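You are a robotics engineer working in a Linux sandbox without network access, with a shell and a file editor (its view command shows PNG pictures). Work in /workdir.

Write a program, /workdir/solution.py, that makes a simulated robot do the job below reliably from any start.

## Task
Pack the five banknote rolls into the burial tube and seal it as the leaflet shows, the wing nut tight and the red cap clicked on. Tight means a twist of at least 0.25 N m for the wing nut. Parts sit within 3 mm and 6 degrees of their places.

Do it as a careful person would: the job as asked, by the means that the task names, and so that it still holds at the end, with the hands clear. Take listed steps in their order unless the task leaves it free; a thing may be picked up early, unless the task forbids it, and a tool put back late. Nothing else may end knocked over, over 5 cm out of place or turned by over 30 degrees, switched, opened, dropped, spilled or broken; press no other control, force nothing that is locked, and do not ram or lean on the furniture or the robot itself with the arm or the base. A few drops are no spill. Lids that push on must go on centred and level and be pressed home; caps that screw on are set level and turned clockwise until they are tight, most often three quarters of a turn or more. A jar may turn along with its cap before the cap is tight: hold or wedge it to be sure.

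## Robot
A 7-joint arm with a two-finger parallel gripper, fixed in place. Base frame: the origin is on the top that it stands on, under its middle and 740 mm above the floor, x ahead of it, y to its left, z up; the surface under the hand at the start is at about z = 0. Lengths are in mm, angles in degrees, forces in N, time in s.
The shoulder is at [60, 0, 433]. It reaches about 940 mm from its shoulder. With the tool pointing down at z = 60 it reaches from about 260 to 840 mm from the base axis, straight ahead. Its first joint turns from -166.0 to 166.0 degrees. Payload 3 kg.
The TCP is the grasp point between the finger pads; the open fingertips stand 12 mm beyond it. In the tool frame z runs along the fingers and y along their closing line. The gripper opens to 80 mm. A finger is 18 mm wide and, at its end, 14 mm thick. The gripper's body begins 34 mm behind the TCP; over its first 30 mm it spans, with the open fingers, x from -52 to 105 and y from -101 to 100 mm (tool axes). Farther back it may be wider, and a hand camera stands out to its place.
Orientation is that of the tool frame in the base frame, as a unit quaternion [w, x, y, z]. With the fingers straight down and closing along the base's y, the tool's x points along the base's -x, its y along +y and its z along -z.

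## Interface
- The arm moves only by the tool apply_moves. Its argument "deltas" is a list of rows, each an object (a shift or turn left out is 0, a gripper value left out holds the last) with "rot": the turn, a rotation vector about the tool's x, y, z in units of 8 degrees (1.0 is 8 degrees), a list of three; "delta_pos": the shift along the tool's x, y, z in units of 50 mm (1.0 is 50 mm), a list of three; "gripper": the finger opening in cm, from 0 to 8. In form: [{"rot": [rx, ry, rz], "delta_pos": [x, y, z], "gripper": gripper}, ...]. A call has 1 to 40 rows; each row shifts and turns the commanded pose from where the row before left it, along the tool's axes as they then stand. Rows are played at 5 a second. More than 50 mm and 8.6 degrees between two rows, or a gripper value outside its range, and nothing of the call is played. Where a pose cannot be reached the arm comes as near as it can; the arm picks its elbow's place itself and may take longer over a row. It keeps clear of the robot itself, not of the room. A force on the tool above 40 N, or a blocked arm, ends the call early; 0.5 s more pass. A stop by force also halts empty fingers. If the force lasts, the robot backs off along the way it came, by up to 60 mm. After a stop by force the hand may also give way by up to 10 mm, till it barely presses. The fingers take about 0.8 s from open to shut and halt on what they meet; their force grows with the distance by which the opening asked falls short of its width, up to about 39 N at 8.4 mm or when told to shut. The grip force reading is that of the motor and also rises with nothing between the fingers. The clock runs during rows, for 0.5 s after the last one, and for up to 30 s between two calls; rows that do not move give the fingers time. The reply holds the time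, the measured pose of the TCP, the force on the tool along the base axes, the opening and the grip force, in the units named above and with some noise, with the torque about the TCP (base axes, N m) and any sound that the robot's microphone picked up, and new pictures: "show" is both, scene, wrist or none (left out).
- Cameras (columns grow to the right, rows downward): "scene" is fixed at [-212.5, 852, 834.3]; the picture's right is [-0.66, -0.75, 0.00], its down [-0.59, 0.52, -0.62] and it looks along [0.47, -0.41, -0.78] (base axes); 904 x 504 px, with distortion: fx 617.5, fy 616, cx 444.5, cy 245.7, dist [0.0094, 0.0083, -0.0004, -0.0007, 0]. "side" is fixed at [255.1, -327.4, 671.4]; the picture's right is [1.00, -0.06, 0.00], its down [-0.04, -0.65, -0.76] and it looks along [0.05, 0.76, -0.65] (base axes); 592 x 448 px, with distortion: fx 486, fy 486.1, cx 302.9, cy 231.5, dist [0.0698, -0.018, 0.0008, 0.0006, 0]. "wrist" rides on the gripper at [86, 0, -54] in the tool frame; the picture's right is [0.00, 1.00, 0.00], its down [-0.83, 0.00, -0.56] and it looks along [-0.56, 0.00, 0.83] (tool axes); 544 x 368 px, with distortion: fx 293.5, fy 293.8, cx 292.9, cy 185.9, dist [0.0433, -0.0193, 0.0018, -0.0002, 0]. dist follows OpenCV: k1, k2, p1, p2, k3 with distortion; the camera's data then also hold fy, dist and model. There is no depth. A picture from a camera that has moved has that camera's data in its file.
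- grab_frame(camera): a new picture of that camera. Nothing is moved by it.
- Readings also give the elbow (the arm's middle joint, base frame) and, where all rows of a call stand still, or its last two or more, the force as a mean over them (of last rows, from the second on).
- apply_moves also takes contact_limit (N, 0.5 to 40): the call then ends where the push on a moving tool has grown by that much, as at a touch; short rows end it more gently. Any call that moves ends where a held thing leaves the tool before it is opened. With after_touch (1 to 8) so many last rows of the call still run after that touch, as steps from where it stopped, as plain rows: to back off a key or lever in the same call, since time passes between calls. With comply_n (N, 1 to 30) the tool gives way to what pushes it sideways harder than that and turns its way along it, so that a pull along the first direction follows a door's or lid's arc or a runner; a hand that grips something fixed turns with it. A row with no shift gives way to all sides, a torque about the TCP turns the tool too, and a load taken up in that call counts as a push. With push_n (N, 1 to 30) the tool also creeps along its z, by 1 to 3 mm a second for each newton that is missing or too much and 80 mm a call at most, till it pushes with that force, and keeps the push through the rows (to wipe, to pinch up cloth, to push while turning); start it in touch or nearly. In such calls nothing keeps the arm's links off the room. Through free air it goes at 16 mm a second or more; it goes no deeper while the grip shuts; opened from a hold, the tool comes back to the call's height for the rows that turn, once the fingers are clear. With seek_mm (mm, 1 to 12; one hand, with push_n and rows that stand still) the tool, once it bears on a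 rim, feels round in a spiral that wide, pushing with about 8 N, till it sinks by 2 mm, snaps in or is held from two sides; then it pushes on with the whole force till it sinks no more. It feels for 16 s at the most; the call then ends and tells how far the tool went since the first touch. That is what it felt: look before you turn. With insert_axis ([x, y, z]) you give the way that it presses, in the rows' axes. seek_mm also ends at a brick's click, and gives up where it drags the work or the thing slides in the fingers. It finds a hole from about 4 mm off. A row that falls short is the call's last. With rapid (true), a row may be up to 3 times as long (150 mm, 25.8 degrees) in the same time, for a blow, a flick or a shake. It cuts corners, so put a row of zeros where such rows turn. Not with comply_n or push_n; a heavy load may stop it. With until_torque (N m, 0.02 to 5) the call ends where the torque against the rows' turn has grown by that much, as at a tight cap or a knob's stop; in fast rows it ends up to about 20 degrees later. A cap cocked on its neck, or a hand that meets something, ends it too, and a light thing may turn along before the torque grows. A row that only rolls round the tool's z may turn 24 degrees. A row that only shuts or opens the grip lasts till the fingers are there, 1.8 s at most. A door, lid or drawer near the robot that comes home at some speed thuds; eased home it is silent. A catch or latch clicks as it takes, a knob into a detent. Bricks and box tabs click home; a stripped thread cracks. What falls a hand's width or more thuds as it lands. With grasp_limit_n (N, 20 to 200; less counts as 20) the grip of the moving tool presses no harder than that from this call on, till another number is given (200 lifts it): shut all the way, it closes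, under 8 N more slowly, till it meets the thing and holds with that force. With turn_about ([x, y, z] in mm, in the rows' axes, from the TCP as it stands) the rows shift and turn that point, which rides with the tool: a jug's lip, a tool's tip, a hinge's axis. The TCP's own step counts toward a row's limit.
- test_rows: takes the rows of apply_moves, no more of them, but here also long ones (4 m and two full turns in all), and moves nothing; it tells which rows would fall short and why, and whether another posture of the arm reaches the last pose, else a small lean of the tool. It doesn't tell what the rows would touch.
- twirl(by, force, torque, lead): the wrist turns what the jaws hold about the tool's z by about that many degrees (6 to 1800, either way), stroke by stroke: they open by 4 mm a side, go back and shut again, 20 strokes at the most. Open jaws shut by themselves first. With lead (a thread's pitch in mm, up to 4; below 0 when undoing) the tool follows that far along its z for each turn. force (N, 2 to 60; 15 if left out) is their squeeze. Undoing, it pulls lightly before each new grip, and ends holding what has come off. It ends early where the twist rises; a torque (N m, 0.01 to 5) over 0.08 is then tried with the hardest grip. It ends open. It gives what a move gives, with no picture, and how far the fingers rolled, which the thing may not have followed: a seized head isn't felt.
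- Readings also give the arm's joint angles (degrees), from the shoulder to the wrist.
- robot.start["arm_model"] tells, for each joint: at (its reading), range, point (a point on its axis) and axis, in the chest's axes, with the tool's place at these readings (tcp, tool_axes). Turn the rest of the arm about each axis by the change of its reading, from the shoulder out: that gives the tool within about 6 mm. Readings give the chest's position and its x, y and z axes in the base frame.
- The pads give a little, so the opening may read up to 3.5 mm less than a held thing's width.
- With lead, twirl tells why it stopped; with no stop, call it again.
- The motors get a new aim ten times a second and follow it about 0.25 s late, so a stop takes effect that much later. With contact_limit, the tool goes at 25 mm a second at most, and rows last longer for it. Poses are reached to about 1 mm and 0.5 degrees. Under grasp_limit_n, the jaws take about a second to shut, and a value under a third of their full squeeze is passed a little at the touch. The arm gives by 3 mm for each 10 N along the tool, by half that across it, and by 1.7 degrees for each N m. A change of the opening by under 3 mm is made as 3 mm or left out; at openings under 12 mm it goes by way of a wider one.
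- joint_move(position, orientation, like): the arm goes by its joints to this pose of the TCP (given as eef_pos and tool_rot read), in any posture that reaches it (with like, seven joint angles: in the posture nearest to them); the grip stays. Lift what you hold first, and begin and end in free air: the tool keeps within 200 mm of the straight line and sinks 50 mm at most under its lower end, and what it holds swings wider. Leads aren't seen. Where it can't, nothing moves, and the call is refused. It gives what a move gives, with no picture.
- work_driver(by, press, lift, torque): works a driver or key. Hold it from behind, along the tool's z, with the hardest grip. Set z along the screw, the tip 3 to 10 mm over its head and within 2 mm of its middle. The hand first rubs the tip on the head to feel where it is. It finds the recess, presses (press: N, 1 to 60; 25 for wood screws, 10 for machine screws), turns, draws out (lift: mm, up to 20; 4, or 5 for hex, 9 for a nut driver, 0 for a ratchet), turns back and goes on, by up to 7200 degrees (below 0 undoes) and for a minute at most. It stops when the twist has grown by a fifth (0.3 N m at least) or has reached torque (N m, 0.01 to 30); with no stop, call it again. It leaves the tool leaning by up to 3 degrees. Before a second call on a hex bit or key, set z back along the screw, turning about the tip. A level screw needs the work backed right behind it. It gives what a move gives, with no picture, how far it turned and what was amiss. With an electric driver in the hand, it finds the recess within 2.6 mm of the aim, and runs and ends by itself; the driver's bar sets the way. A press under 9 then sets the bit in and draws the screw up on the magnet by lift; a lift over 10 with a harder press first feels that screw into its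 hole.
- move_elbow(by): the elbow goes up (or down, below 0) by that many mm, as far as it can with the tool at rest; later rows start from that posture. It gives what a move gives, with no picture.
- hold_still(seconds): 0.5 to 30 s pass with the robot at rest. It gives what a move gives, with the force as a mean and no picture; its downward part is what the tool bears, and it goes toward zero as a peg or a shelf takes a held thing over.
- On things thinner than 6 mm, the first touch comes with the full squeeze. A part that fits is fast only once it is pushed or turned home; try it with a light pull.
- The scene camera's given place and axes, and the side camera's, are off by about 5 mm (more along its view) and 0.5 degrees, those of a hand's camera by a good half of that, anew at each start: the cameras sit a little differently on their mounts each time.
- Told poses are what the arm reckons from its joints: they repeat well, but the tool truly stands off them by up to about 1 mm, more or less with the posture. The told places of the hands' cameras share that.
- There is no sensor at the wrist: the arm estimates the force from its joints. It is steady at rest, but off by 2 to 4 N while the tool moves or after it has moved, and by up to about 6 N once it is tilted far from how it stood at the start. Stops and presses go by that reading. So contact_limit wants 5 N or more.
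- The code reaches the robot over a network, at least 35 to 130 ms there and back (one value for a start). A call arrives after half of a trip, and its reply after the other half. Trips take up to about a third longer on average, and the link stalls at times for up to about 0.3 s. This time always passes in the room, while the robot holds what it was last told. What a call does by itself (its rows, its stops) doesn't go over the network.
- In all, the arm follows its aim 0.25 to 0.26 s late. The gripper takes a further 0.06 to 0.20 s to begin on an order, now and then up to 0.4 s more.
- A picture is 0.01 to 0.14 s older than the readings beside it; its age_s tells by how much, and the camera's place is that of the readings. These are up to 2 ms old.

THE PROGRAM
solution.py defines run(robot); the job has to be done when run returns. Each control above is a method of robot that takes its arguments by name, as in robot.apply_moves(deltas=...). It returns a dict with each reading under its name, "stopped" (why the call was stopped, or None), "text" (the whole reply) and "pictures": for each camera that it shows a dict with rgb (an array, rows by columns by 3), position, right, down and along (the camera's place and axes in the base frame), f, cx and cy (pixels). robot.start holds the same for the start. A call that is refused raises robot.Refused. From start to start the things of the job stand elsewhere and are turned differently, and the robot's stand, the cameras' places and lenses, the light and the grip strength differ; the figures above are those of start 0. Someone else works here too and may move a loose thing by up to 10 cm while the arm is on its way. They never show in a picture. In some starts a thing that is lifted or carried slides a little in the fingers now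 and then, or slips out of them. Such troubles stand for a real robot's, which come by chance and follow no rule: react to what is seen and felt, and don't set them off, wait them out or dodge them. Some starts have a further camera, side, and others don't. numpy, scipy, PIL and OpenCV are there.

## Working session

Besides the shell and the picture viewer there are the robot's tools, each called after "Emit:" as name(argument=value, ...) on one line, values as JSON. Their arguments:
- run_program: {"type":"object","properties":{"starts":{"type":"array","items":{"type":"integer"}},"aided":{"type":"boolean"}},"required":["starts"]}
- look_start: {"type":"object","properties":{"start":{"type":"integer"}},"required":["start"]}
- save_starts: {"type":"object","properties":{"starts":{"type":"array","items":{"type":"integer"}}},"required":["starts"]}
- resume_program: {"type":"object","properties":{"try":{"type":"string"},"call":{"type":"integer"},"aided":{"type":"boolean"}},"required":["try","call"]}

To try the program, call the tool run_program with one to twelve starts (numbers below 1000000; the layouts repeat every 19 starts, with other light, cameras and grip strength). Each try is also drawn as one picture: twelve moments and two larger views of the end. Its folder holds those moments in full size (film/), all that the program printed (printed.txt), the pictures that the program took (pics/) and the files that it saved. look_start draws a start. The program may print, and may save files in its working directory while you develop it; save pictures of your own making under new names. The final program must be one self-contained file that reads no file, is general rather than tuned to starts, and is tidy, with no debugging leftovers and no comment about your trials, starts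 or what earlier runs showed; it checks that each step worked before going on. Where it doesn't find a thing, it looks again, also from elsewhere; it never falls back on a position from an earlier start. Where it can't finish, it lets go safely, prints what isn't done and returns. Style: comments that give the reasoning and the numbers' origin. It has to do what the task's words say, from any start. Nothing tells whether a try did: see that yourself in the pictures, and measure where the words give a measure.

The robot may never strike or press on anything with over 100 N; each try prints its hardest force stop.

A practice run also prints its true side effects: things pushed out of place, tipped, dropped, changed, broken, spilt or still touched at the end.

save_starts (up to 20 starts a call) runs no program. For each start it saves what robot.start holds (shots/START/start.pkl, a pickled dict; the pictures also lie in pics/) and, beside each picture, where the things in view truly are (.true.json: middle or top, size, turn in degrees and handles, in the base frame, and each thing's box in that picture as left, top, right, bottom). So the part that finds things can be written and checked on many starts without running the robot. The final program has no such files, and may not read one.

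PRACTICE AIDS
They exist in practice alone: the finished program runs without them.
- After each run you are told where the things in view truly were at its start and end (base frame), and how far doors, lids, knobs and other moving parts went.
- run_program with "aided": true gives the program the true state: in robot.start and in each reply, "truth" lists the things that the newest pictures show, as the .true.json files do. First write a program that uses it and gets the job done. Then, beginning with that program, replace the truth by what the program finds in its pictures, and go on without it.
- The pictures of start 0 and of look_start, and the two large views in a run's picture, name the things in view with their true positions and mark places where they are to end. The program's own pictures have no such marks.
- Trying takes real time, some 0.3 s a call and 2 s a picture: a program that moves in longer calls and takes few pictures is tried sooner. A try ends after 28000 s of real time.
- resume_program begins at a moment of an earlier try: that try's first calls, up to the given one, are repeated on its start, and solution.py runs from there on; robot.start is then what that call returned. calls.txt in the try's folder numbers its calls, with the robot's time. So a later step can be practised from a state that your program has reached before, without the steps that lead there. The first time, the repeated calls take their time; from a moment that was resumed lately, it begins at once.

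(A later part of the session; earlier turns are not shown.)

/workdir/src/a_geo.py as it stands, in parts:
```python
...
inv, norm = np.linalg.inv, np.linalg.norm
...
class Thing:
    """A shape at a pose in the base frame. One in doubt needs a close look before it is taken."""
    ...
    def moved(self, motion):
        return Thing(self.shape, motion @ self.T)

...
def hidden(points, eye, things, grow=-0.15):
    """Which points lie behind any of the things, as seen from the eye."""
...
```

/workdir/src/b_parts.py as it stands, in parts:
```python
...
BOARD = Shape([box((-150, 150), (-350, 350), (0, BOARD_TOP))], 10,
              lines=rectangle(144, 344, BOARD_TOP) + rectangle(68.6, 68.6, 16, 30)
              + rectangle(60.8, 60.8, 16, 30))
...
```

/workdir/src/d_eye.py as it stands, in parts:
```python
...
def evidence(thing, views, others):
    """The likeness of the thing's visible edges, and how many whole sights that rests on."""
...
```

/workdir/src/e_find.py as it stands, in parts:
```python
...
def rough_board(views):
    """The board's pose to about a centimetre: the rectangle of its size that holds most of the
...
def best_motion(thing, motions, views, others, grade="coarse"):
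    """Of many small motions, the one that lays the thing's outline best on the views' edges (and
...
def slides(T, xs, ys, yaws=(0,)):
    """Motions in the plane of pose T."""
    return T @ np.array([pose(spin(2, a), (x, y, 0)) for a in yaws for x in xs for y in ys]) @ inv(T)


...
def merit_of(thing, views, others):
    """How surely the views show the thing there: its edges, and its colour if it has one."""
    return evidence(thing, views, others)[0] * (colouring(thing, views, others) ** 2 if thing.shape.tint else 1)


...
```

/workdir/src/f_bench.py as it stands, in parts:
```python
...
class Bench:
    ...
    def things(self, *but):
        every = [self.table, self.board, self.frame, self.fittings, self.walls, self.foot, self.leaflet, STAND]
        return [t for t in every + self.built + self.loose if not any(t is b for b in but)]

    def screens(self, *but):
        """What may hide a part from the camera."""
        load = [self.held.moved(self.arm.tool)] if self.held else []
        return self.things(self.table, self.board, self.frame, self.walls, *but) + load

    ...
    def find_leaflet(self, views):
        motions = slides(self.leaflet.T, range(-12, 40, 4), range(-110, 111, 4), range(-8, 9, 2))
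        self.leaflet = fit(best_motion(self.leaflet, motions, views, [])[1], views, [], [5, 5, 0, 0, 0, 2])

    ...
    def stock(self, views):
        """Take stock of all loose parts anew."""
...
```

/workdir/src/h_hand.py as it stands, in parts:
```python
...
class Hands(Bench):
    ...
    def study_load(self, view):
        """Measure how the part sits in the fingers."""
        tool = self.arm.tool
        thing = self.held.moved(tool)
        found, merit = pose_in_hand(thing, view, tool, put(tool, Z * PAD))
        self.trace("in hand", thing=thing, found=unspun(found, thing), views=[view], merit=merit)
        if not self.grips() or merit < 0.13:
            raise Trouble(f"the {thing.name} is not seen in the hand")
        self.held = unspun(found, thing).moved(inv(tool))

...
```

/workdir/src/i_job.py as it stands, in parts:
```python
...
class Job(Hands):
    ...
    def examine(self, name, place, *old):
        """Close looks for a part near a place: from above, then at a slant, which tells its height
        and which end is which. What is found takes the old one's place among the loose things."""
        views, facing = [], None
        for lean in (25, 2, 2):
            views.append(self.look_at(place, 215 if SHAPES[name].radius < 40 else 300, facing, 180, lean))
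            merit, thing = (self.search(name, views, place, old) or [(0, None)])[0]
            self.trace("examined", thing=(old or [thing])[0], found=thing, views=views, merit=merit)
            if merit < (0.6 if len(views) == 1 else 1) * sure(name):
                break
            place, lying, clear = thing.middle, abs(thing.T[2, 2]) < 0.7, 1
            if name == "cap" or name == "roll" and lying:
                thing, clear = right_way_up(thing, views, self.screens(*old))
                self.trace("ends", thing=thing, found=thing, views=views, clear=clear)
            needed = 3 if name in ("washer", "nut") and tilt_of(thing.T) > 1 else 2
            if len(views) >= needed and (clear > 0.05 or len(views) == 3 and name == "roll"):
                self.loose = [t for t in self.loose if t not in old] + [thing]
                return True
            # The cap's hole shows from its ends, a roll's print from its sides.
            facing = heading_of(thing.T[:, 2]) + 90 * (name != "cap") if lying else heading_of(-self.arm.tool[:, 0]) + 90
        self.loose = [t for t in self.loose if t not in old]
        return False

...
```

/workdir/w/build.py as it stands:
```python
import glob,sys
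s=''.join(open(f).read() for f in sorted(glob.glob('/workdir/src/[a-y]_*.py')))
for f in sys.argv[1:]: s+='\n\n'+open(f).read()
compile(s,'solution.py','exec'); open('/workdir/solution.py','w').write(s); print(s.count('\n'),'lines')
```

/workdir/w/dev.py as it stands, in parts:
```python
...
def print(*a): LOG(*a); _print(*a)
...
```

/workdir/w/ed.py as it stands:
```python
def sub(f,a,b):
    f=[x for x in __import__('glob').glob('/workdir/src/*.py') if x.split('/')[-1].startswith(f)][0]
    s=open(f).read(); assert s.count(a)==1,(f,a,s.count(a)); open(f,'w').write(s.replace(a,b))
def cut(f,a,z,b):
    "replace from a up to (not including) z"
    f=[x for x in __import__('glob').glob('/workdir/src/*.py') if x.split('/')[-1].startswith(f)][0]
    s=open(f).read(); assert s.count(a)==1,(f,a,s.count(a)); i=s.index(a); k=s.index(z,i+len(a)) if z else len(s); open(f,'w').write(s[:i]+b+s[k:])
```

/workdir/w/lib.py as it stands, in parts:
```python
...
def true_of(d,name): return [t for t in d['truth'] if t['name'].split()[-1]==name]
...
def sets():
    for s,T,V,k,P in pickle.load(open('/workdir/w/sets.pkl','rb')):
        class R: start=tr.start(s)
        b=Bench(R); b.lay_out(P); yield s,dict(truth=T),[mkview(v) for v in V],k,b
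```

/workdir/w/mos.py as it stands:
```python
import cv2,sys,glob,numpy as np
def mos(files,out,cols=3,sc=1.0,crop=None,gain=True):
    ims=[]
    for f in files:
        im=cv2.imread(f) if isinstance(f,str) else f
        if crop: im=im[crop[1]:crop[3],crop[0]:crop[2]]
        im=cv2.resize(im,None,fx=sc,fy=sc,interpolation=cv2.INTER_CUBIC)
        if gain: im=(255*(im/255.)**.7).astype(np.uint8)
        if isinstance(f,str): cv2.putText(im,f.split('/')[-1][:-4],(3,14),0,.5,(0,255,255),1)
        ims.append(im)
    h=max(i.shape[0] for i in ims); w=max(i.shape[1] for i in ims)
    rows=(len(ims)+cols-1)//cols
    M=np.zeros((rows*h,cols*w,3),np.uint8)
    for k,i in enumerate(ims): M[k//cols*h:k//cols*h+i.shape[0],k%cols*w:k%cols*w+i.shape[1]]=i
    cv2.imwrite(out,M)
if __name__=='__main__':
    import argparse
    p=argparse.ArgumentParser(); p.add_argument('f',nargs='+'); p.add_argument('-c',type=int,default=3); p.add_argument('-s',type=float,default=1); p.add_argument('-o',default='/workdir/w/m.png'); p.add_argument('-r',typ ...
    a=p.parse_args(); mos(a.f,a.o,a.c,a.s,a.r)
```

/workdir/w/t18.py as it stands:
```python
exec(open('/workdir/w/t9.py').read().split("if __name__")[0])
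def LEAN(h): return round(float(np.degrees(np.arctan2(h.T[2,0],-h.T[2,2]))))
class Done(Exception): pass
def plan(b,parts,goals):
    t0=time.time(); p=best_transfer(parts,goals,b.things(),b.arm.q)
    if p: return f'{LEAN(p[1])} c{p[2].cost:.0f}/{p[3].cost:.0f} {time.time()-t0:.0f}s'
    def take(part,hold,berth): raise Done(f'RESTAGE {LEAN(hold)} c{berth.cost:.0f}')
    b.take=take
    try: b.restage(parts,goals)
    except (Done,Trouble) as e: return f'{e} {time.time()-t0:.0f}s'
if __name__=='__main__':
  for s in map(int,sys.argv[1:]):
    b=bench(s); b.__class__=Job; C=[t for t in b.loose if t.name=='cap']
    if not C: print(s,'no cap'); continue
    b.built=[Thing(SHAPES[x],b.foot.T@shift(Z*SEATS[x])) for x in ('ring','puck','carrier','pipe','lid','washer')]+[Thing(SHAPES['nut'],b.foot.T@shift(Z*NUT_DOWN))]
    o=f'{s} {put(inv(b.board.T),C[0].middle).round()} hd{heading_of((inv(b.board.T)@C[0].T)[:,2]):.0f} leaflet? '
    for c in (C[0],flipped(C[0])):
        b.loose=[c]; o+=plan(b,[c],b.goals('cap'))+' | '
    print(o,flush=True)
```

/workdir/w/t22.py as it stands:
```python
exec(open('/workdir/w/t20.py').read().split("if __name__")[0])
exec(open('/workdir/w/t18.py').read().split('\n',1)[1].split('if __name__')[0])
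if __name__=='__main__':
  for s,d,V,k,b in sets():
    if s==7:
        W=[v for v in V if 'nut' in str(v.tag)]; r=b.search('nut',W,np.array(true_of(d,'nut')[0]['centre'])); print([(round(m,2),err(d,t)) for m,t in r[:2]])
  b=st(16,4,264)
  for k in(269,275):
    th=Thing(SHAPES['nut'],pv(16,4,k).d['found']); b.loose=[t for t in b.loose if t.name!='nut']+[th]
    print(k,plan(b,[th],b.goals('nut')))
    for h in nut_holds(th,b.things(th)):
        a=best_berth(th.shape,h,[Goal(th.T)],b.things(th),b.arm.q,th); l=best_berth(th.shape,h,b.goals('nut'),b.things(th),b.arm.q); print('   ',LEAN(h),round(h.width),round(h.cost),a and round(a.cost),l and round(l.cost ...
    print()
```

```bash
cd /workdir && python3 - <<'E'
exec(open('/workdir/w/ed.py').read())
sub('i','(0.6 if len(views) == 1 else 1)','(0.5 if len(views) == 1 else 1)')
E
cat > w/t24.py <<'E'
exec(open('/workdir/w/t22.py').read().split("\nif __name__")[0])
for s,d,V,k,b in list(sets())[int(sys.argv[1])::2]:
    t0=time.time(); W=[v for v in V if v.tag=='survey']; B=rough_board(W); r=np.arange(-21,22,3)
    B=best_motion(Thing(BOARD,B),slides(B,r,r,np.arange(-3,3.1,.75)),W,[])[1].T; o=f'{s} board {(B-b.board.T)[:2,3].round()} frame {evidence(b.frame,V[:k],[])[0]:.2f} '
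    b.find_leaflet(V[:k]); o+=f"leaf {(b.leaflet.middle-true_of(d,'leaflet')[0]['centre']).round()} "; b.stock(V[:k])
    for t in b.loose:
        T=true_of(d,t.name); e=min(norm(t.middle-x['centre']) for x in T) if T else -1
        o+=f"{t.name[:4]} {e:.0f}{'?'*t.doubt}/{merit_of(t,V[:k],b.screens(t))*100:.0f} "
    print(o,round(time.time()-t0),flush=True)
E
export OMP_NUM_THREADS=1 OPENBLAS_NUM_THREADS=1; python3 w/t24.py 0 >/tmp/a.txt & python3 w/t24.py 1 > /tmp/b.txt; wait; cat /tmp/a.txt /tmp/b.txt; grep -h "in hand roll" runs/016*/log.txt | awk -F'merit=' '$2<0.45'
```

```text
#176 360s in hand roll d[-0.3  0.2  0.1] r[-0.  -0.4 -0. ] merit=0.15
#163 318s in hand roll d[ 0.3 -0.1  1.7] r[-0.2 -0.7 -0. ] merit=0.43
#199 386s in hand roll d[ 0.1 -0.2 -0.4] r[-0.3  0.3  0. ] merit=0.22
#175 354s in hand roll d[ 0.  -0.2  0.8] r[-0.4  0.2  0. ] merit=0.44
#177 358s in hand roll d[-0.2  0.2  0.4] r[0.1 0.  0. ] merit=0.41Traceback (most recent call last):
  File "/workdir/w/t24.py", line 8, in <module>
    o+=f"{t.name[:4]} {e:.0f}{'?'*t.doubt}/{merit_of(t,V[:k],b.screens(t))*100:.0f} "
                              ~~~^~~~~~~~
TypeError: can't multiply sequence by non-int of type 'numpy.bool'
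Traceback (most recent call last):
  File "/workdir/w/t24.py", line 8, in <module>
    o+=f"{t.name[:4]} {e:.0f}{'?'*t.doubt}/{merit_of(t,V[:k],b.screens(t))*100:.0f} "
                              ~~~^~~~~~~~
TypeError: can't multiply sequence by non-int of type 'numpy.bool'
```

```bash
cd /workdir && sed -i "s/'?'\*t.doubt/'?'*int(t.doubt)/" w/t24.py; export OMP_NUM_THREADS=1 OPENBLAS_NUM_THREADS=1; python3 w/t24.py 0 >/tmp/a.txt & python3 w/t24.py 1 > /tmp/b.txt; wait; cat /tmp/a.txt /tmp/b.txt; python3 w/mos.py $(grep  "in hand roll" runs/016*/log.txt | awk -F'merit=' '$2<0.45' | sed -E 's/log.txt:#([0-9]+).*/v\1_inhand.png/') -c 5
```

```text
1 board [-1.  0.] frame 0.76 leaf [-1. -0. -0.] pipe 0/63 lid 2/57 carr 1/54 ring 1/47 puck 1/61 roll 1/58 roll 1/56 roll 1?/36 roll 0?/33 roll 4?/32 cap 1?/46 wash 1?/60 nut 1?/47  62
4 board [ 1. -1.] frame 0.74 leaf [-1.  0.  0.] pipe 0/63 lid 0/55 carr 0/55 ring 0/44 puck 0/61 roll 0/53 roll 0/52 roll 0/51 roll 1?/39 roll 1?/46 cap 2?/45 wash 2?/62 nut 1?/24  53
16 board [ 0. -0.] frame 0.71 leaf [0. 0. 0.] pipe 1/66 lid 1/59 carr 1/53 ring 1/45 puck 1/61 roll 1/52 roll 1/49 roll 2?/42 roll 2?/42 roll 2?/38 cap 3?/44 wash 2?/45 nut 1?/49  55
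5 board [-1. -1.] frame 0.60 leaf [ 2.  0. -0.] pipe 3/55 lid 2/57 carr 2/49 ring 2/40 puck 2/55 roll 2/56 roll 2/49 roll 2?/46 roll 2/44 roll 3?/35 cap 3?/45 wash 3?/45 nut 3?/39  53
3 board [-0. -1.] frame 0.73 leaf [-0.  0. -0.] pipe 0/63 lid 1/55 carr 0/54 ring 0/40 puck 0/63 roll 0/52 roll 0/52 roll 1/50 roll 0/43 roll 0?/36 cap 3?/31 wash 1?/50 nut 7?/22  51
6 board [1. 0.] frame 0.73 leaf [-1. -0.  0.] pipe 0/60 lid 1/54 carr 0/55 ring 0/38 puck 0/53 roll 1/51 roll 1/51 roll 1/47 roll 0/45 roll 0/41 cap 1?/44 wash 0?/37 nut 1?/42  50
17 board [-1. -1.] frame 0.72 leaf [ 0. -0.  0.] pipe 1/60 lid 1/54 carr 1/56 ring 1/42 puck 1/59 roll 1/51 roll 2/48 roll 1/46 roll 1?/35 roll 2?/33 cap 3?/34 wash 2?/45 nut 1?/42  50
7 board [ 1. -1.] frame 0.73 leaf [-1.  1.  0.] pipe 1/58 lid 0/52 carr 1/49 ring 0/38 puck 1/62 roll 1/52 roll 1/48 roll 1/47 roll 2?/33 roll 3?/32 cap 1?/40 wash 0?/38 nut 1?/27  54
```

View /workdir/w/m.png

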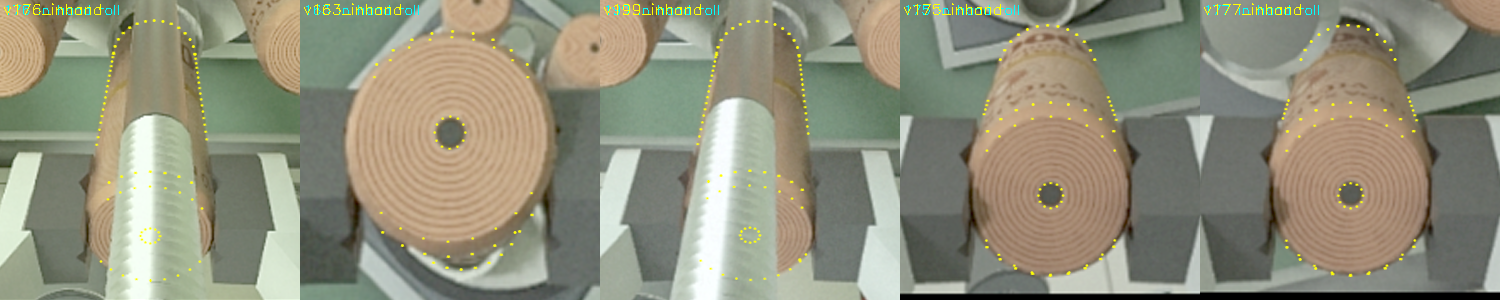

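```bash
cd /workdir && python3 - <<'E'
exec(open('/workdir/w/ed.py').read())
sub('h','''        thing = self.held.moved(tool)
''','''        thing = self.held.moved(tool)
        if hidden(thing.skin, view.eye, self.things(), 1).mean() > 0.15:
            return      # the rod can get between the camera and the load
''')
E
python3 w/build.py w/dev.py
```

```text
2050 lines
```

Emit:
run_program(starts=[19,20,21,22,24,25,26,27,29,30,31,32], aided=true)

```text
start 19: the program ran to its end; ended at 391 s after 201 calls; force stops 0; side effects: none; picture: runs/017_start19/film.png
truly, at the start (base frame, mm): seal ring middle [388.0, 560.0, 17.0], turned -90.0 degrees; drying puck middle [218.0, 470.0, 15.0], turned -90.0 degrees; roll carrier middle [240.0, 570.0, 32.0], turned -90.0 degrees; orange banknote roll middle [397.0, 734.0, 41.0], turned 163.0 degrees; orange banknote roll middle [265.0, 740.0, 41.0], turned 0.0 degrees; orange banknote roll middle [318.0, 695.0, 41.0], turned -90.0 degrees; orange banknote roll middle [293.0, 787.0, 12.0], turned -174.0 degrees; orange banknote roll middle [123.0, 728.0, 12.0], turned -90.0 degrees; drain pipe middle [388.0, 240.0, 63.0], turned -90.0 degrees; tube lid middle [240.0, 225.0, 24.0], turned -90.0 degrees; sealing washer middle [393.0, 69.0, 13.0], turned -176.0 degrees; wing nut middle [322.0, 56.0, 19.0], turned -107.0 degrees; rod cap middle [450.0, 111.0, 16.0], turned -165.0 degrees; burial tube leaflet middle [583.0, 400.0, 133.0], turned -90.0 degrees; tube foot middle [348.0, 400.0, 101.0], turned -90.0 degrees; green parts board middle [318.0, 400.0, 8.0], turned -90.0 degrees
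truly, at the end (base frame, mm): seal ring middle [348.0, 400.0, 21.0], turned -130.0 degrees; drying puck middle [348.0, 400.0, 39.0], turned -109.0 degrees; roll carrier middle [347.0, 399.0, 70.0], turned -92.0 degrees; orange banknote roll middle [319.0, 420.0, 83.0], turned 18.0 degrees; orange banknote roll middle [356.0, 366.0, 83.0], turned 79.0 degrees; orange banknote roll middle [317.0, 380.0, 83.0], turned 38.0 degrees; orange banknote roll middle [293.0, 787.0, 12.0], turned -174.0 degrees; orange banknote roll middle [382.0, 399.0, 83.0], turned 38.0 degrees; drain pipe middle [388.0, 240.0, 63.0], turned -90.0 degrees; tube lid middle [240.0, 225.0, 24.0], turned -90.0 degrees; sealing washer middle [393.0, 69.0, 13.0], turned -176.0 degrees; wing nut middle [322.0, 56.0, 19.0], turned -107.0 degrees; rod cap middle [450.0, 110.0, 15.0], turned -75.0 degrees; green parts board middle [318.0, 400.0, 8.0], turned -90.0 degrees; tube foot middle [347.0, 400.0, 101.0], turned -90.0 degrees
Trouble with the roll: the hand finds no way to take the roll.
Trouble with the roll: the hand finds no way to take the roll.
Trouble with the roll: the hand finds no way to take the roll.
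Trouble with the roll: the hand finds no way to take the roll.
Trouble with the roll: the hand finds no way to take the roll.
Trouble with the roll: the hand finds no way to take the roll.
Trouble with the roll: the hand finds no way to take the roll.
Stopped: seven attempts with the roll failed. Not done: put the roll on, put the pipe on, put the lid on, put the washer on, put the nut on, tighten the nut, put the cap on, click the cap home.

start 20: the program ran to its end; ended at 140 s after 75 calls; force stops 0; side effects: none; picture: runs/017_start20/film.png
truly, at the start (base frame, mm): seal ring middle [352.0, -197.0, 17.0], turned -135.0 degrees; drying puck middle [168.0, -153.0, 15.0], turned 51.0 degrees; roll carrier middle [255.0, -85.0, 32.0], turned -135.0 degrees; orange banknote roll middle [493.0, -231.0, 12.0], turned -140.0 degrees; orange banknote roll middle [437.0, -91.0, 41.0], turned -135.0 degrees; orange banknote roll middle [568.0, -177.0, 12.0], turned -133.0 degrees; orange banknote roll middle [255.0, 81.0, 12.0], turned -131.0 degrees; orange banknote roll middle [420.0, -16.0, 41.0], turned 52.0 degrees; drain pipe middle [96.0, -444.0, 63.0], turned -43.0 degrees; tube lid middle [11.0, -329.0, 24.0], turned -135.0 degrees; sealing washer middle [69.0, -563.0, 13.0], turned 126.0 degrees; wing nut middle [-23.0, -498.0, 19.0], turned 91.0 degrees; rod cap middle [-58.0, -566.0, 8.0], turned 1.0 degrees; burial tube leaflet middle [377.0, -447.0, 133.0], turned -135.0 degrees; tube foot middle [211.0, -281.0, 101.0], turned -135.0 degrees
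truly, at the end (base frame, mm): seal ring middle [-107.0, -402.0, 11.0], turned 66.0 degrees; drying puck middle [168.0, -153.0, 15.0], turned 51.0 degrees; roll carrier middle [255.0, -85.0, 32.0], turned -135.0 degrees; orange banknote roll middle [493.0, -231.0, 12.0], turned -140.0 degrees; orange banknote roll middle [437.0, -91.0, 41.0], turned -135.0 degrees; orange banknote roll middle [568.0, -177.0, 12.0], turned -133.0 degrees; orange banknote roll middle [255.0, 81.0, 12.0], turned -131.0 degrees; orange banknote roll middle [420.0, -16.0, 41.0], turned 52.0 degrees; drain pipe middle [96.0, -444.0, 63.0], turned -43.0 degrees; tube lid middle [11.0, -329.0, 24.0], turned -135.0 degrees; sealing washer middle [69.0, -563.0, 13.0], turned 126.0 degrees; wing nut middle [-23.0, -498.0, 19.0], turned 91.0 degrees; rod cap middle [-58.0, -566.0, 8.0], turned 1.0 degrees
Trouble with the ring: there is no room for the hand with the ring.
Trouble with the ring: the hand finds no way to take the ring.
Trouble with the ring: the hand finds no way to take the ring.
Trouble with the ring: the hand finds no way to take the ring.
Trouble with the ring: the hand finds no way to take the ring.
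Trouble with the ring: the hand finds no way to take the ring.
Trouble with the ring: the hand finds no way to take the ring.
Stopped: seven attempts with the ring failed. Not done: put the ring on, put the puck on, put the carrier on, put the roll on, put the roll on, put the roll on, put the roll on, put the roll on, put the pipe on, put the lid on, put the washer on, put the nut on, tighten the nut, put the cap on, click the cap home.

start 21: the program ran to its end; ended at 129 s after 62 calls; force stops 0; side effects: none; picture: runs/017_start21/film.png
truly, at the start (base frame, mm): seal ring middle [388.0, 110.0, 17.0], turned -90.0 degrees; drying puck middle [241.0, -5.0, 15.0], turned -16.0 degrees; roll carrier middle [240.0, 120.0, 32.0], turned -90.0 degrees; orange banknote roll middle [270.0, 298.0, 41.0], turned 28.0 degrees; orange banknote roll middle [480.0, 310.0, 33.0], turned 94.0 degrees; orange banknote roll middle [500.0, 216.0, 12.0], turned 90.0 degrees; orange banknote roll middle [402.0, 288.0, 41.0], turned 91.0 degrees; orange banknote roll middle [184.0, 289.0, 41.0], turned 159.0 degrees; drain pipe middle [388.0, -210.0, 63.0], turned -90.0 degrees; tube lid middle [240.0, -225.0, 24.0], turned -90.0 degrees; sealing washer middle [443.0, -315.0, 13.0], turned 73.0 degrees; wing nut middle [204.0, -411.0, 11.0], turned 14.0 degrees; rod cap middle [464.0, -373.0, 16.0], turned -102.0 degrees; burial tube leaflet middle [583.0, -50.0, 133.0], turned -90.0 degrees; tube foot middle [348.0, -50.0, 101.0], turned -90.0 degrees; green parts board middle [318.0, -50.0, 8.0], turned -90.0 degrees
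truly, at the end (base frame, mm): seal ring middle [348.0, -49.0, 21.0], turned -160.0 degrees; drying puck middle [241.0, -5.0, 15.0], turned -16.0 degrees; roll carrier middle [240.0, 120.0, 32.0], turned -90.0 degrees; orange banknote roll middle [480.0, 310.0, 33.0], turned 94.0 degrees; orange banknote roll middle [500.0, 216.0, 12.0], turned 90.0 degrees; orange banknote roll middle [402.0, 288.0, 41.0], turned 91.0 degrees; orange banknote roll middle [184.0, 289.0, 41.0], turned 159.0 degrees; drain pipe middle [388.0, -210.0, 63.0], turned -90.0 degrees; tube lid middle [240.0, -225.0, 24.0], turned -90.0 degrees; sealing washer middle [443.0, -315.0, 13.0], turned 73.0 degrees; wing nut middle [204.0, -411.0, 11.0], turned 14.0 degrees; rod cap middle [464.0, -374.0, 15.0], turned -87.0 degrees; tube foot middle [348.0, -50.0, 101.0], turned -90.0 degrees; green parts board middle [318.0, -50.0, 8.0], turned -90.0 degrees; burial tube leaflet middle [583.0, -50.0, 133.0], turned -90.0 degrees
Trouble with the puck: no clear way for the arm.
Trouble with the puck: no clear way for the arm.
Trouble with the puck: no clear way for the arm.
Trouble with the puck: no clear way for the arm.
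Trouble with the puck: no clear way for the arm.
Trouble with the puck: no clear way for the arm.
Trouble with the puck: no clear way for the arm.
Stopped: seven attempts with the puck failed. Not done: put the puck on, put the carrier on, put the roll on, put the roll on, put the roll on, put the roll on, put the roll on, put the pipe on, put the lid on, put the washer on, put the nut on, tighten the nut, put the cap on, click the cap home.

start 22: the program ran to its end; ended at 404 s after 205 calls; force stops 1, the hardest at 40 N; side effects: none; picture: runs/017_start22/film.png
truly, at the start (base frame, mm): seal ring middle [388.0, 210.0, 17.0], turned -90.0 degrees; drying puck middle [236.0, 10.0, 15.0], turned -41.0 degrees; roll carrier middle [240.0, 220.0, 32.0], turned -90.0 degrees; orange banknote roll middle [509.0, 302.0, 12.0], turned 90.0 degrees; orange banknote roll middle [357.0, 386.0, 41.0], turned -147.0 degrees; orange banknote roll middle [294.0, 370.0, 41.0], turned -90.0 degrees; orange banknote roll middle [180.0, 371.0, 41.0], turned 57.0 degrees; orange banknote roll middle [240.0, 393.0, 41.0], turned 44.0 degrees; drain pipe middle [388.0, -110.0, 63.0], turned -90.0 degrees; tube lid middle [240.0, -125.0, 24.0], turned -90.0 degrees; sealing washer middle [290.0, -297.0, 13.0], turned -118.0 degrees; wing nut middle [197.0, -329.0, 8.0], turned 13.0 degrees; rod cap middle [434.0, -292.0, 16.0], turned 170.0 degrees; burial tube leaflet middle [583.0, 50.0, 133.0], turned -90.0 degrees; tube foot middle [348.0, 50.0, 101.0], turned -90.0 degrees; green parts board middle [318.0, 50.0, 8.0], turned -90.0 degrees
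truly, at the end (base frame, mm): seal ring middle [348.0, 50.0, 21.0], turned -161.0 degrees; drying puck middle [347.0, 50.0, 39.0], turned -111.0 degrees; roll carrier middle [347.0, 50.0, 70.0], turned -90.0 degrees; orange banknote roll middle [509.0, 302.0, 12.0], turned 90.0 degrees; orange banknote roll middle [319.0, 30.0, 83.0], turned 104.0 degrees; orange banknote roll middle [319.0, 71.0, 83.0], turned -49.0 degrees; orange banknote roll middle [358.0, 17.0, 83.0], turned -34.0 degrees; orange banknote roll middle [358.0, 83.0, 83.0], turned 5.0 degrees; drain pipe middle [388.0, -110.0, 63.0], turned -90.0 degrees; tube lid middle [240.0, -125.0, 24.0], turned -90.0 degrees; sealing washer middle [290.0, -297.0, 13.0], turned -118.0 degrees; wing nut middle [197.0, -329.0, 8.0], turned 13.0 degrees; rod cap middle [433.0, -294.0, 15.0], turned -108.0 degrees; burial tube leaflet middle [583.0, 50.0, 133.0], turned -90.0 degrees; tube foot middle [347.0, 50.0, 101.0], turned -90.0 degrees; green parts board middle [318.0, 50.0, 8.0], turned -90.0 degrees
Trouble with the roll: the hand finds no way to take the roll.
Trouble with the roll: the hand finds no way to take the roll.
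Trouble with the roll: the hand finds no way to take the roll.
Trouble with the roll: the hand finds no way to take the roll.
Trouble with the roll: the hand finds no way to take the roll.
Trouble with the roll: the hand finds no way to take the roll.
Trouble with the roll: the hand finds no way to take the roll.
Stopped: seven attempts with the roll failed. Not done: put the roll on, put the pipe on, put the lid on, put the washer on, put the nut on, tighten the nut, put the cap on, click the cap home.

start 24: the program ran to its end; ended at 491 s after 256 calls; force stops 0; side effects: none; picture: runs/017_start24/film.png
truly, at the start (base frame, mm): seal ring middle [387.0, -161.0, 17.0], turned -135.0 degrees; drying puck middle [221.0, -122.0, 15.0], turned -139.0 degrees; roll carrier middle [290.0, -50.0, 32.0], turned -135.0 degrees; orange banknote roll middle [503.0, -141.0, 41.0], turned 40.0 degrees; orange banknote roll middle [520.0, 45.0, 12.0], turned 136.0 degrees; orange banknote roll middle [602.0, -133.0, 12.0], turned -131.0 degrees; orange banknote roll middle [393.0, 90.0, 41.0], turned -39.0 degrees; orange banknote roll middle [516.0, -41.0, 41.0], turned -118.0 degrees; drain pipe middle [175.0, -368.0, 63.0], turned 38.0 degrees; tube lid middle [46.0, -293.0, 24.0], turned -135.0 degrees; sealing washer middle [-116.0, -397.0, 9.0], turned 60.0 degrees; wing nut middle [98.0, -551.0, 19.0], turned 125.0 degrees; rod cap middle [13.0, -504.0, 16.0], turned -154.0 degrees; tube foot middle [246.0, -246.0, 101.0], turned -135.0 degrees; green parts board middle [225.0, -225.0, 8.0], turned -135.0 degrees; burial tube leaflet middle [412.0, -412.0, 133.0], turned -135.0 degrees
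truly, at the end (base frame, mm): seal ring middle [246.0, -246.0, 21.0], turned 151.0 degrees; drying puck middle [246.0, -246.0, 39.0], turned -53.0 degrees; roll carrier middle [245.0, -247.0, 70.0], turned -135.0 degrees; orange banknote roll middle [276.0, -231.0, 83.0], turned 35.0 degrees; orange banknote roll middle [229.0, -277.0, 83.0], turned 152.0 degrees; orange banknote roll middle [757.0, -141.0, 12.0], turned -154.0 degrees; orange banknote roll middle [240.0, -212.0, 83.0], turned -4.0 degrees; orange banknote roll middle [211.0, -242.0, 83.0], turned 105.0 degrees; drain pipe middle [175.0, -368.0, 63.0], turned 38.0 degrees; tube lid middle [46.0, -293.0, 24.0], turned -135.0 degrees; sealing washer middle [-116.0, -397.0, 9.0], turned 60.0 degrees; wing nut middle [98.0, -551.0, 19.0], turned 125.0 degrees; rod cap middle [13.0, -502.0, 15.0], turned 120.0 degrees; burial tube leaflet middle [412.0, -412.0, 133.0], turned -135.0 degrees
   #202 SOUND ['heard: thud']
Trouble with the roll: the arm was stopped on its way (the held thing left the tool; the commanded pose is now the measured one).
Trouble with the roll: the hand finds no way to take the roll.
Trouble with the roll: the hand finds no way to take the roll.
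Trouble with the roll: the hand finds no way to take the roll.
Trouble with the roll: the hand finds no way to take the roll.
Trouble with the roll: the hand finds no way to take the roll.
Trouble with the roll: the hand finds no way to take the roll.
Stopped: seven attempts with the roll failed. Not done: put the roll on, put the pipe on, put the lid on, put the washer on, put the nut on, tighten the nut, put the cap on, click the cap home.

start 25: the program ran to its end; ended at 774 s after 380 calls; force stops 0; side effects: none; picture: runs/017_start25/film.png
truly, at the start (base frame, mm): seal ring middle [388.0, 210.0, 17.0], turned -90.0 degrees; drying puck middle [218.0, 120.0, 15.0], turned -90.0 degrees; roll carrier middle [240.0, 220.0, 32.0], turned -90.0 degrees; orange banknote roll middle [465.0, 385.0, 41.0], turned 9.0 degrees; orange banknote roll middle [373.0, 345.0, 41.0], turned -90.0 degrees; orange banknote roll middle [320.0, 382.0, 41.0], turned 22.0 degrees; orange banknote roll middle [262.0, 377.0, 41.0], turned 33.0 degrees; orange banknote roll middle [170.0, 345.0, 41.0], turned 18.0 degrees; drain pipe middle [388.0, -121.0, 63.0], turned -139.0 degrees; tube lid middle [240.0, -125.0, 24.0], turned -90.0 degrees; sealing washer middle [262.0, -305.0, 11.0], turned 112.0 degrees; wing nut middle [441.0, -285.0, 19.0], turned 178.0 degrees; rod cap middle [317.0, -297.0, 15.0], turned 17.0 degrees; burial tube leaflet middle [583.0, 50.0, 133.0], turned -90.0 degrees; tube foot middle [348.0, 50.0, 101.0], turned -90.0 degrees; green parts board middle [318.0, 50.0, 8.0], turned -90.0 degrees
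truly, at the end (base frame, mm): seal ring middle [347.0, 50.0, 21.0], turned -140.0 degrees; drying puck middle [348.0, 50.0, 39.0], turned -101.0 degrees; roll carrier middle [349.0, 51.0, 70.0], turned -88.0 degrees; orange banknote roll middle [384.0, 53.0, 83.0], turned -31.0 degrees; orange banknote roll middle [321.0, 29.0, 83.0], turned 42.0 degrees; orange banknote roll middle [358.0, 85.0, 83.0], turned -5.0 degrees; orange banknote roll middle [360.0, 17.0, 83.0], turned -46.0 degrees; orange banknote roll middle [320.0, 71.0, 83.0], turned 70.0 degrees; drain pipe middle [348.0, 50.0, 79.0], turned -109.0 degrees; tube lid middle [348.0, 50.0, 140.0], turned -61.0 degrees; sealing washer middle [348.0, 50.0, 160.0], turned 18.0 degrees; wing nut middle [348.0, 50.0, 176.0], turned -124.0 degrees; rod cap middle [348.0, 50.0, 198.0], turned -10.0 degrees; tube foot middle [348.0, 50.0, 101.0], turned -91.0 degrees; burial tube leaflet middle [583.0, 50.0, 133.0], turned -90.0 degrees; green parts board middle [318.0, 50.0, 8.0], turned -90.0 degrees
Trouble with the cap: the hand cannot get over the rod.
Trouble with the cap: the hand cannot get over the rod.
Trouble with the cap: the hand cannot get over the rod.
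Trouble with the cap: the hand cannot get over the rod.
Trouble with the cap: the hand cannot get over the rod.
Trouble with the cap: the hand cannot get over the rod.
Trouble with the cap: the hand cannot get over the rod.
Stopped: seven attempts with the cap failed. Not done: click the cap home.

start 26: the program ran to its end; ended at 371 s after 194 calls; force stops 0; side effects: none; picture: runs/017_start26/film.png
truly, at the start (base frame, mm): seal ring middle [388.0, 560.0, 17.0], turned -90.0 degrees; drying puck middle [233.0, 464.0, 15.0], turned -40.0 degrees; roll carrier middle [240.0, 570.0, 32.0], turned -90.0 degrees; orange banknote roll middle [425.0, 729.0, 41.0], turned 170.0 degrees; orange banknote roll middle [455.0, 661.0, 41.0], turned -3.0 degrees; orange banknote roll middle [295.0, 737.0, 41.0], turned 123.0 degrees; orange banknote roll middle [132.0, 699.0, 12.0], turned -91.0 degrees; orange banknote roll middle [215.0, 801.0, 12.0], turned 0.0 degrees; drain pipe middle [388.0, 240.0, 63.0], turned -90.0 degrees; tube lid middle [240.0, 225.0, 24.0], turned -90.0 degrees; sealing washer middle [386.0, 47.0, 11.0], turned 30.0 degrees; wing nut middle [450.0, 39.0, 14.0], turned -110.0 degrees; rod cap middle [293.0, 60.0, 16.0], turned -101.0 degrees; burial tube leaflet middle [583.0, 400.0, 133.0], turned -90.0 degrees; tube foot middle [348.0, 400.0, 101.0], turned -90.0 degrees; green parts board middle [318.0, 400.0, 8.0], turned -90.0 degrees
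truly, at the end (base frame, mm): seal ring middle [347.0, 399.0, 21.0], turned -91.0 degrees; drying puck middle [347.0, 399.0, 39.0], turned -77.0 degrees; roll carrier middle [348.0, 399.0, 70.0], turned -90.0 degrees; orange banknote roll middle [320.0, 420.0, 83.0], turned -38.0 degrees; orange banknote roll middle [319.0, 378.0, 83.0], turned 87.0 degrees; orange banknote roll middle [359.0, 366.0, 83.0], turned -143.0 degrees; orange banknote roll middle [382.0, 399.0, 83.0], turned 19.0 degrees; orange banknote roll middle [215.0, 801.0, 12.0], turned 0.0 degrees; drain pipe middle [388.0, 240.0, 63.0], turned -90.0 degrees; tube lid middle [240.0, 225.0, 24.0], turned -90.0 degrees; sealing washer middle [386.0, 47.0, 11.0], turned 30.0 degrees; wing nut middle [450.0, 39.0, 14.0], turned -110.0 degrees; rod cap middle [294.0, 60.0, 15.0], turned -26.0 degrees; tube foot middle [347.0, 400.0, 101.0], turned -90.0 degrees; green parts board middle [318.0, 400.0, 8.0], turned -90.0 degrees
Trouble with the roll: the hand finds no way to take the roll.
Trouble with the roll: the hand finds no way to take the roll.
Trouble with the roll: the hand finds no way to take the roll.
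Trouble with the roll: the hand finds no way to take the roll.
Trouble with the roll: the hand finds no way to take the roll.
Trouble with the roll: the hand finds no way to take the roll.
Trouble with the roll: the hand finds no way to take the roll.
Stopped: seven attempts with the roll failed. Not done: put the roll on, put the pipe on, put the lid on, put the washer on, put the nut on, tighten the nut, put the cap on, click the cap home.

start 27: the program ran to its end; ended at 400 s after 211 calls; force stops 0; side effects: none; picture: runs/017_start27/film.png
truly, at the start (base frame, mm): seal ring middle [388.0, 460.0, 17.0], turned -90.0 degrees; drying puck middle [218.0, 370.0, 15.0], turned -90.0 degrees; roll carrier middle [240.0, 470.0, 32.0], turned -90.0 degrees; orange banknote roll middle [124.0, 622.0, 12.0], turned 91.0 degrees; orange banknote roll middle [508.0, 555.0, 12.0], turned -92.0 degrees; orange banknote roll middle [370.0, 649.0, 41.0], turned 121.0 degrees; orange banknote roll middle [300.0, 643.0, 41.0], turned -22.0 degrees; orange banknote roll middle [478.0, 660.0, 33.0], turned 29.0 degrees; drain pipe middle [388.0, 140.0, 63.0], turned -90.0 degrees; tube lid middle [240.0, 125.0, 24.0], turned -90.0 degrees; sealing washer middle [370.0, 5.0, 13.0], turned 135.0 degrees; wing nut middle [442.0, 52.0, 19.0], turned 3.0 degrees; rod cap middle [349.0, -49.0, 16.0], turned -1.0 degrees; tube foot middle [348.0, 300.0, 101.0], turned -90.0 degrees; green parts board middle [318.0, 300.0, 8.0], turned -90.0 degrees; burial tube leaflet middle [583.0, 300.0, 133.0], turned -90.0 degrees
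truly, at the end (base frame, mm): seal ring middle [347.0, 299.0, 21.0], turned -132.0 degrees; drying puck middle [347.0, 300.0, 39.0], turned -80.0 degrees; roll carrier middle [347.0, 300.0, 70.0], turned -91.0 degrees; orange banknote roll middle [381.0, 299.0, 83.0], turned 118.0 degrees; orange banknote roll middle [508.0, 555.0, 12.0], turned -92.0 degrees; orange banknote roll middle [357.0, 267.0, 83.0], turned -149.0 degrees; orange banknote roll middle [318.0, 280.0, 83.0], turned 67.0 degrees; orange banknote roll middle [319.0, 320.0, 83.0], turned -123.0 degrees; drain pipe middle [388.0, 140.0, 63.0], turned -90.0 degrees; tube lid middle [240.0, 125.0, 24.0], turned -90.0 degrees; sealing washer middle [370.0, 5.0, 13.0], turned 135.0 degrees; wing nut middle [442.0, 52.0, 19.0], turned 3.0 degrees; rod cap middle [349.0, -48.0, 15.0], turned 89.0 degrees; burial tube leaflet middle [583.0, 300.0, 133.0], turned -90.0 degrees; tube foot middle [347.0, 300.0, 101.0], turned -90.0 degrees; green parts board middle [318.0, 300.0, 8.0], turned -90.0 degrees
Trouble with the roll: the hand finds no way to take the roll.
Trouble with the roll: the hand finds no way to take the roll.
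Trouble with the roll: the hand finds no way to take the roll.
Trouble with the roll: the hand finds no way to take the roll.
Trouble with the roll: the hand finds no way to take the roll.
Trouble with the roll: the hand finds no way to take the roll.
Trouble with the roll: the hand finds no way to take the roll.
Stopped: seven attempts with the roll failed. Not done: put the roll on, put the pipe on, put the lid on, put the washer on, put the nut on, tighten the nut, put the cap on, click the cap home.

start 29: the program ran to its end; ended at 840 s after 410 calls; force stops 0; side effects: none; picture: runs/017_start29/film.png
truly, at the start (base frame, mm): seal ring middle [458.0, -91.0, 17.0], turned -135.0 degrees; drying puck middle [247.0, -79.0, 15.0], turned -154.0 degrees; roll carrier middle [361.0, 21.0, 32.0], turned -135.0 degrees; orange banknote roll middle [681.0, 22.0, 12.0], turned 134.0 degrees; orange banknote roll middle [532.0, 49.0, 41.0], turned -78.0 degrees; orange banknote roll middle [598.0, 29.0, 41.0], turned 97.0 degrees; orange banknote roll middle [593.0, 106.0, 12.0], turned -44.0 degrees; orange banknote roll middle [470.0, 152.0, 41.0], turned 124.0 degrees; drain pipe middle [232.0, -317.0, 63.0], turned -135.0 degrees; tube lid middle [117.0, -223.0, 24.0], turned -135.0 degrees; sealing washer middle [134.0, -458.0, 13.0], turned -147.0 degrees; wing nut middle [-24.0, -297.0, 19.0], turned 8.0 degrees; rod cap middle [60.0, -373.0, 16.0], turned 163.0 degrees; burial tube leaflet middle [483.0, -341.0, 133.0], turned -135.0 degrees; tube foot middle [317.0, -175.0, 101.0], turned -135.0 degrees; green parts board middle [296.0, -154.0, 8.0], turned -135.0 degrees
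truly, at the end (base frame, mm): seal ring middle [317.0, -176.0, 21.0], turned 160.0 degrees; drying puck middle [316.0, -175.0, 39.0], turned 159.0 degrees; roll carrier middle [317.0, -175.0, 70.0], turned -138.0 degrees; orange banknote roll middle [341.0, -201.0, 83.0], turned -129.0 degrees; orange banknote roll middle [313.0, -141.0, 83.0], turned -43.0 degrees; orange banknote roll middle [300.0, -206.0, 83.0], turned 17.0 degrees; orange banknote roll middle [349.0, -162.0, 83.0], turned 59.0 degrees; orange banknote roll middle [283.0, -169.0, 83.0], turned -33.0 degrees; drain pipe middle [317.0, -175.0, 79.0], turned -140.0 degrees; tube lid middle [316.0, -175.0, 140.0], turned -101.0 degrees; sealing washer middle [317.0, -175.0, 160.0], turned -94.0 degrees; wing nut middle [317.0, -175.0, 176.0], turned 16.0 degrees; rod cap middle [317.0, -175.0, 197.0], turned 25.0 degrees; tube foot middle [317.0, -175.0, 101.0], turned -136.0 degrees; green parts board middle [296.0, -154.0, 8.0], turned -135.0 degrees; burial tube leaflet middle [483.0, -341.0, 133.0], turned -135.0 degrees
   #407 SOUND ['heard: snap']
The tube is packed and sealed.

start 30: the program ran to its end; ended at 423 s after 223 calls; force stops 0; side effects: none; picture: runs/017_start30/film.png
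truly, at the start (base frame, mm): seal ring middle [388.0, 160.0, 17.0], turned -90.0 degrees; drying puck middle [218.0, 70.0, 15.0], turned -90.0 degrees; roll carrier middle [240.0, 170.0, 32.0], turned -90.0 degrees; orange banknote roll middle [405.0, 346.0, 41.0], turned -45.0 degrees; orange banknote roll middle [277.0, 340.0, 41.0], turned -144.0 degrees; orange banknote roll middle [323.0, 327.0, 41.0], turned -176.0 degrees; orange banknote roll middle [512.0, 259.0, 12.0], turned 90.0 degrees; orange banknote roll middle [244.0, 395.0, 12.0], turned 178.0 degrees; drain pipe middle [388.0, -160.0, 63.0], turned -90.0 degrees; tube lid middle [240.0, -175.0, 24.0], turned -90.0 degrees; sealing washer middle [207.0, -297.0, 13.0], turned -179.0 degrees; wing nut middle [370.0, -327.0, 19.0], turned 2.0 degrees; rod cap middle [186.0, -336.0, 16.0], turned 24.0 degrees; burial tube leaflet middle [583.0, 0.0, 133.0], turned -90.0 degrees; tube foot middle [348.0, 0.0, 101.0], turned -90.0 degrees; green parts board middle [318.0, 0.0, 8.0], turned -90.0 degrees
truly, at the end (base frame, mm): seal ring middle [348.0, -1.0, 21.0], turned -159.0 degrees; drying puck middle [347.0, 0.0, 39.0], turned -110.0 degrees; roll carrier middle [348.0, -1.0, 70.0], turned -91.0 degrees; orange banknote roll middle [320.0, 19.0, 83.0], turned 6.0 degrees; orange banknote roll middle [358.0, -34.0, 83.0], turned 145.0 degrees; orange banknote roll middle [320.0, -21.0, 83.0], turned 54.0 degrees; orange banknote roll middle [512.0, 259.0, 12.0], turned 90.0 degrees; orange banknote roll middle [359.0, 32.0, 83.0], turned 15.0 degrees; drain pipe middle [388.0, -160.0, 63.0], turned -90.0 degrees; tube lid middle [240.0, -175.0, 24.0], turned -90.0 degrees; sealing washer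 middle [207.0, -297.0, 13.0], turned -179.0 degrees; wing nut middle [370.0, -327.0, 19.0], turned 2.0 degrees; rod cap middle [186.0, -337.0, 15.0], turned -65.0 degrees; burial tube leaflet middle [583.0, 0.0, 133.0], turned -90.0 degrees; tube foot middle [348.0, 0.0, 101.0], turned -90.0 degrees; green parts board middle [318.0, 0.0, 8.0], turned -90.0 degrees
   #151 SOUND ['heard: thud']
Trouble with the roll: the arm was stopped on its way (the held thing left the tool; the commanded pose is now the measured one).
Trouble with the roll: the hand finds no way to take the roll.
Trouble with the roll: the hand finds no way to take the roll.
Trouble with the roll: the hand finds no way to take the roll.
Trouble with the roll: the hand finds no way to take the roll.
Trouble with the roll: the hand finds no way to take the roll.
Trouble with the roll: the hand finds no way to take the roll.
Trouble with the roll: the hand finds no way to take the roll.
Stopped: seven attempts with the roll failed. Not done: put the roll on, put the pipe on, put the lid on, put the washer on, put the nut on, tighten the nut, put the cap on, click the cap home.

start 31: the program ran to its end; ended at 791 s after 397 calls; force stops 0; side effects: none; picture: runs/017_start31/film.png
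truly, at the start (base frame, mm): seal ring middle [388.0, 160.0, 17.0], turned -90.0 degrees; drying puck middle [218.0, 70.0, 15.0], turned -90.0 degrees; roll carrier middle [240.0, 170.0, 32.0], turned -90.0 degrees; orange banknote roll middle [208.0, 296.0, 41.0], turned 88.0 degrees; orange banknote roll middle [286.0, 394.0, 12.0], turned 0.0 degrees; orange banknote roll middle [342.0, 318.0, 41.0], turned -40.0 degrees; orange banknote roll middle [196.0, 344.0, 41.0], turned 3.0 degrees; orange banknote roll middle [440.0, 342.0, 41.0], turned -27.0 degrees; drain pipe middle [388.0, -160.0, 63.0], turned -90.0 degrees; tube lid middle [240.0, -175.0, 24.0], turned -90.0 degrees; sealing washer middle [413.0, -295.0, 13.0], turned -90.0 degrees; wing nut middle [393.0, -349.0, 19.0], turned -113.0 degrees; rod cap middle [480.0, -265.0, 7.0], turned 0.0 degrees; burial tube leaflet middle [582.0, 17.0, 133.0], turned -89.0 degrees; tube foot middle [348.0, 0.0, 101.0], turned -90.0 degrees; green parts board middle [318.0, 0.0, 8.0], turned -90.0 degrees
truly, at the end (base frame, mm): seal ring middle [348.0, 0.0, 21.0], turned -130.0 degrees; drying puck middle [348.0, 0.0, 39.0], turned -101.0 degrees; roll carrier middle [348.0, 0.0, 70.0], turned -90.0 degrees; orange banknote roll middle [319.0, -20.0, 83.0], turned -62.0 degrees; orange banknote roll middle [383.0, 1.0, 83.0], turned 113.0 degrees; orange banknote roll middle [358.0, -32.0, 83.0], turned -111.0 degrees; orange banknote roll middle [319.0, 21.0, 83.0], turned 34.0 degrees; orange banknote roll middle [360.0, 34.0, 83.0], turned -47.0 degrees; drain pipe middle [348.0, 0.0, 79.0], turned -72.0 degrees; tube lid middle [347.0, -1.0, 140.0], turned -60.0 degrees; sealing washer middle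 [347.0, 0.0, 160.0], turned -43.0 degrees; wing nut middle [348.0, 0.0, 176.0], turned -150.0 degrees; rod cap middle [348.0, 0.0, 197.0], turned -125.0 degrees; tube foot middle [348.0, 0.0, 101.0], turned -91.0 degrees; green parts board middle [318.0, 0.0, 8.0], turned -90.0 degrees; burial tube leaflet middle [582.0, 17.0, 133.0], turned -89.0 degrees
   #394 SOUND ['heard: snap']
The tube is packed and sealed.

start 32: the program ran to its end; ended at 1050 s after 578 calls; force stops 0; side effects: none; picture: runs/017_start32/film.png
truly, at the start (base frame, mm): seal ring middle [388.0, -40.0, 17.0], turned -90.0 degrees; drying puck middle [218.0, -130.0, 15.0], turned -90.0 degrees; roll carrier middle [240.0, -30.0, 32.0], turned -90.0 degrees; orange banknote roll middle [428.0, 95.0, 41.0], turned -90.0 degrees; orange banknote roll middle [398.0, 139.0, 41.0], turned -93.0 degrees; orange banknote roll middle [356.0, 196.0, 12.0], turned 179.0 degrees; orange banknote roll middle [307.0, 130.0, 41.0], turned 85.0 degrees; orange banknote roll middle [525.0, 63.0, 12.0], turned -80.0 degrees; drain pipe middle [388.0, -360.0, 63.0], turned -90.0 degrees; tube lid middle [240.0, -375.0, 24.0], turned -90.0 degrees; sealing washer middle [375.0, -539.0, 13.0], turned -90.0 degrees; wing nut middle [294.0, -528.0, 19.0], turned 148.0 degrees; rod cap middle [265.0, -595.0, 8.0], turned -52.0 degrees; tube foot middle [348.0, -200.0, 101.0], turned -90.0 degrees; green parts board middle [318.0, -200.0, 8.0], turned -90.0 degrees; burial tube leaflet middle [583.0, -200.0, 133.0], turned -90.0 degrees
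truly, at the end (base frame, mm): seal ring middle [348.0, -200.0, 21.0], turned -161.0 degrees; drying puck middle [347.0, -199.0, 39.0], turned -71.0 degrees; roll carrier middle [347.0, -199.0, 70.0], turned -90.0 degrees; orange banknote roll middle [318.0, -179.0, 83.0], turned 78.0 degrees; orange banknote roll middle [319.0, -220.0, 83.0], turned 155.0 degrees; orange banknote roll middle [358.0, -233.0, 83.0], turned -96.0 degrees; orange banknote roll middle [357.0, -166.0, 83.0], turned 83.0 degrees; orange banknote roll middle [382.0, -199.0, 83.0], turned 136.0 degrees; drain pipe middle [347.0, -199.0, 79.0], turned -99.0 degrees; tube lid middle [348.0, -200.0, 140.0], turned -50.0 degrees; sealing washer middle [375.0, -539.0, 13.0], turned -90.0 degrees; wing nut middle [294.0, -528.0, 19.0], turned 148.0 degrees; rod cap middle [265.0, -595.0, 8.0], turned -52.0 degrees; tube foot middle [348.0, -200.0, 101.0], turned -90.0 degrees; green parts board middle [318.0, -200.0, 8.0], turned -90.0 degrees; burial tube leaflet middle [583.0, -200.0, 133.0], turned -90.0 degrees
The lid is not yet as it should be.
Trouble with the lid: the lid is nowhere to be seen.
Trouble with the lid: the lid is nowhere to be seen.
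Trouble with the lid: the lid is nowhere to be seen.
Trouble with the lid: the lid is nowhere to be seen.
Trouble with the lid: the lid is nowhere to be seen.
Trouble with the lid: the lid is nowhere to be seen.
Stopped: seven attempts with the lid failed. Not done: put the lid on, put the washer on, put the nut on, tighten the nut, put the cap on, click the cap home.
```

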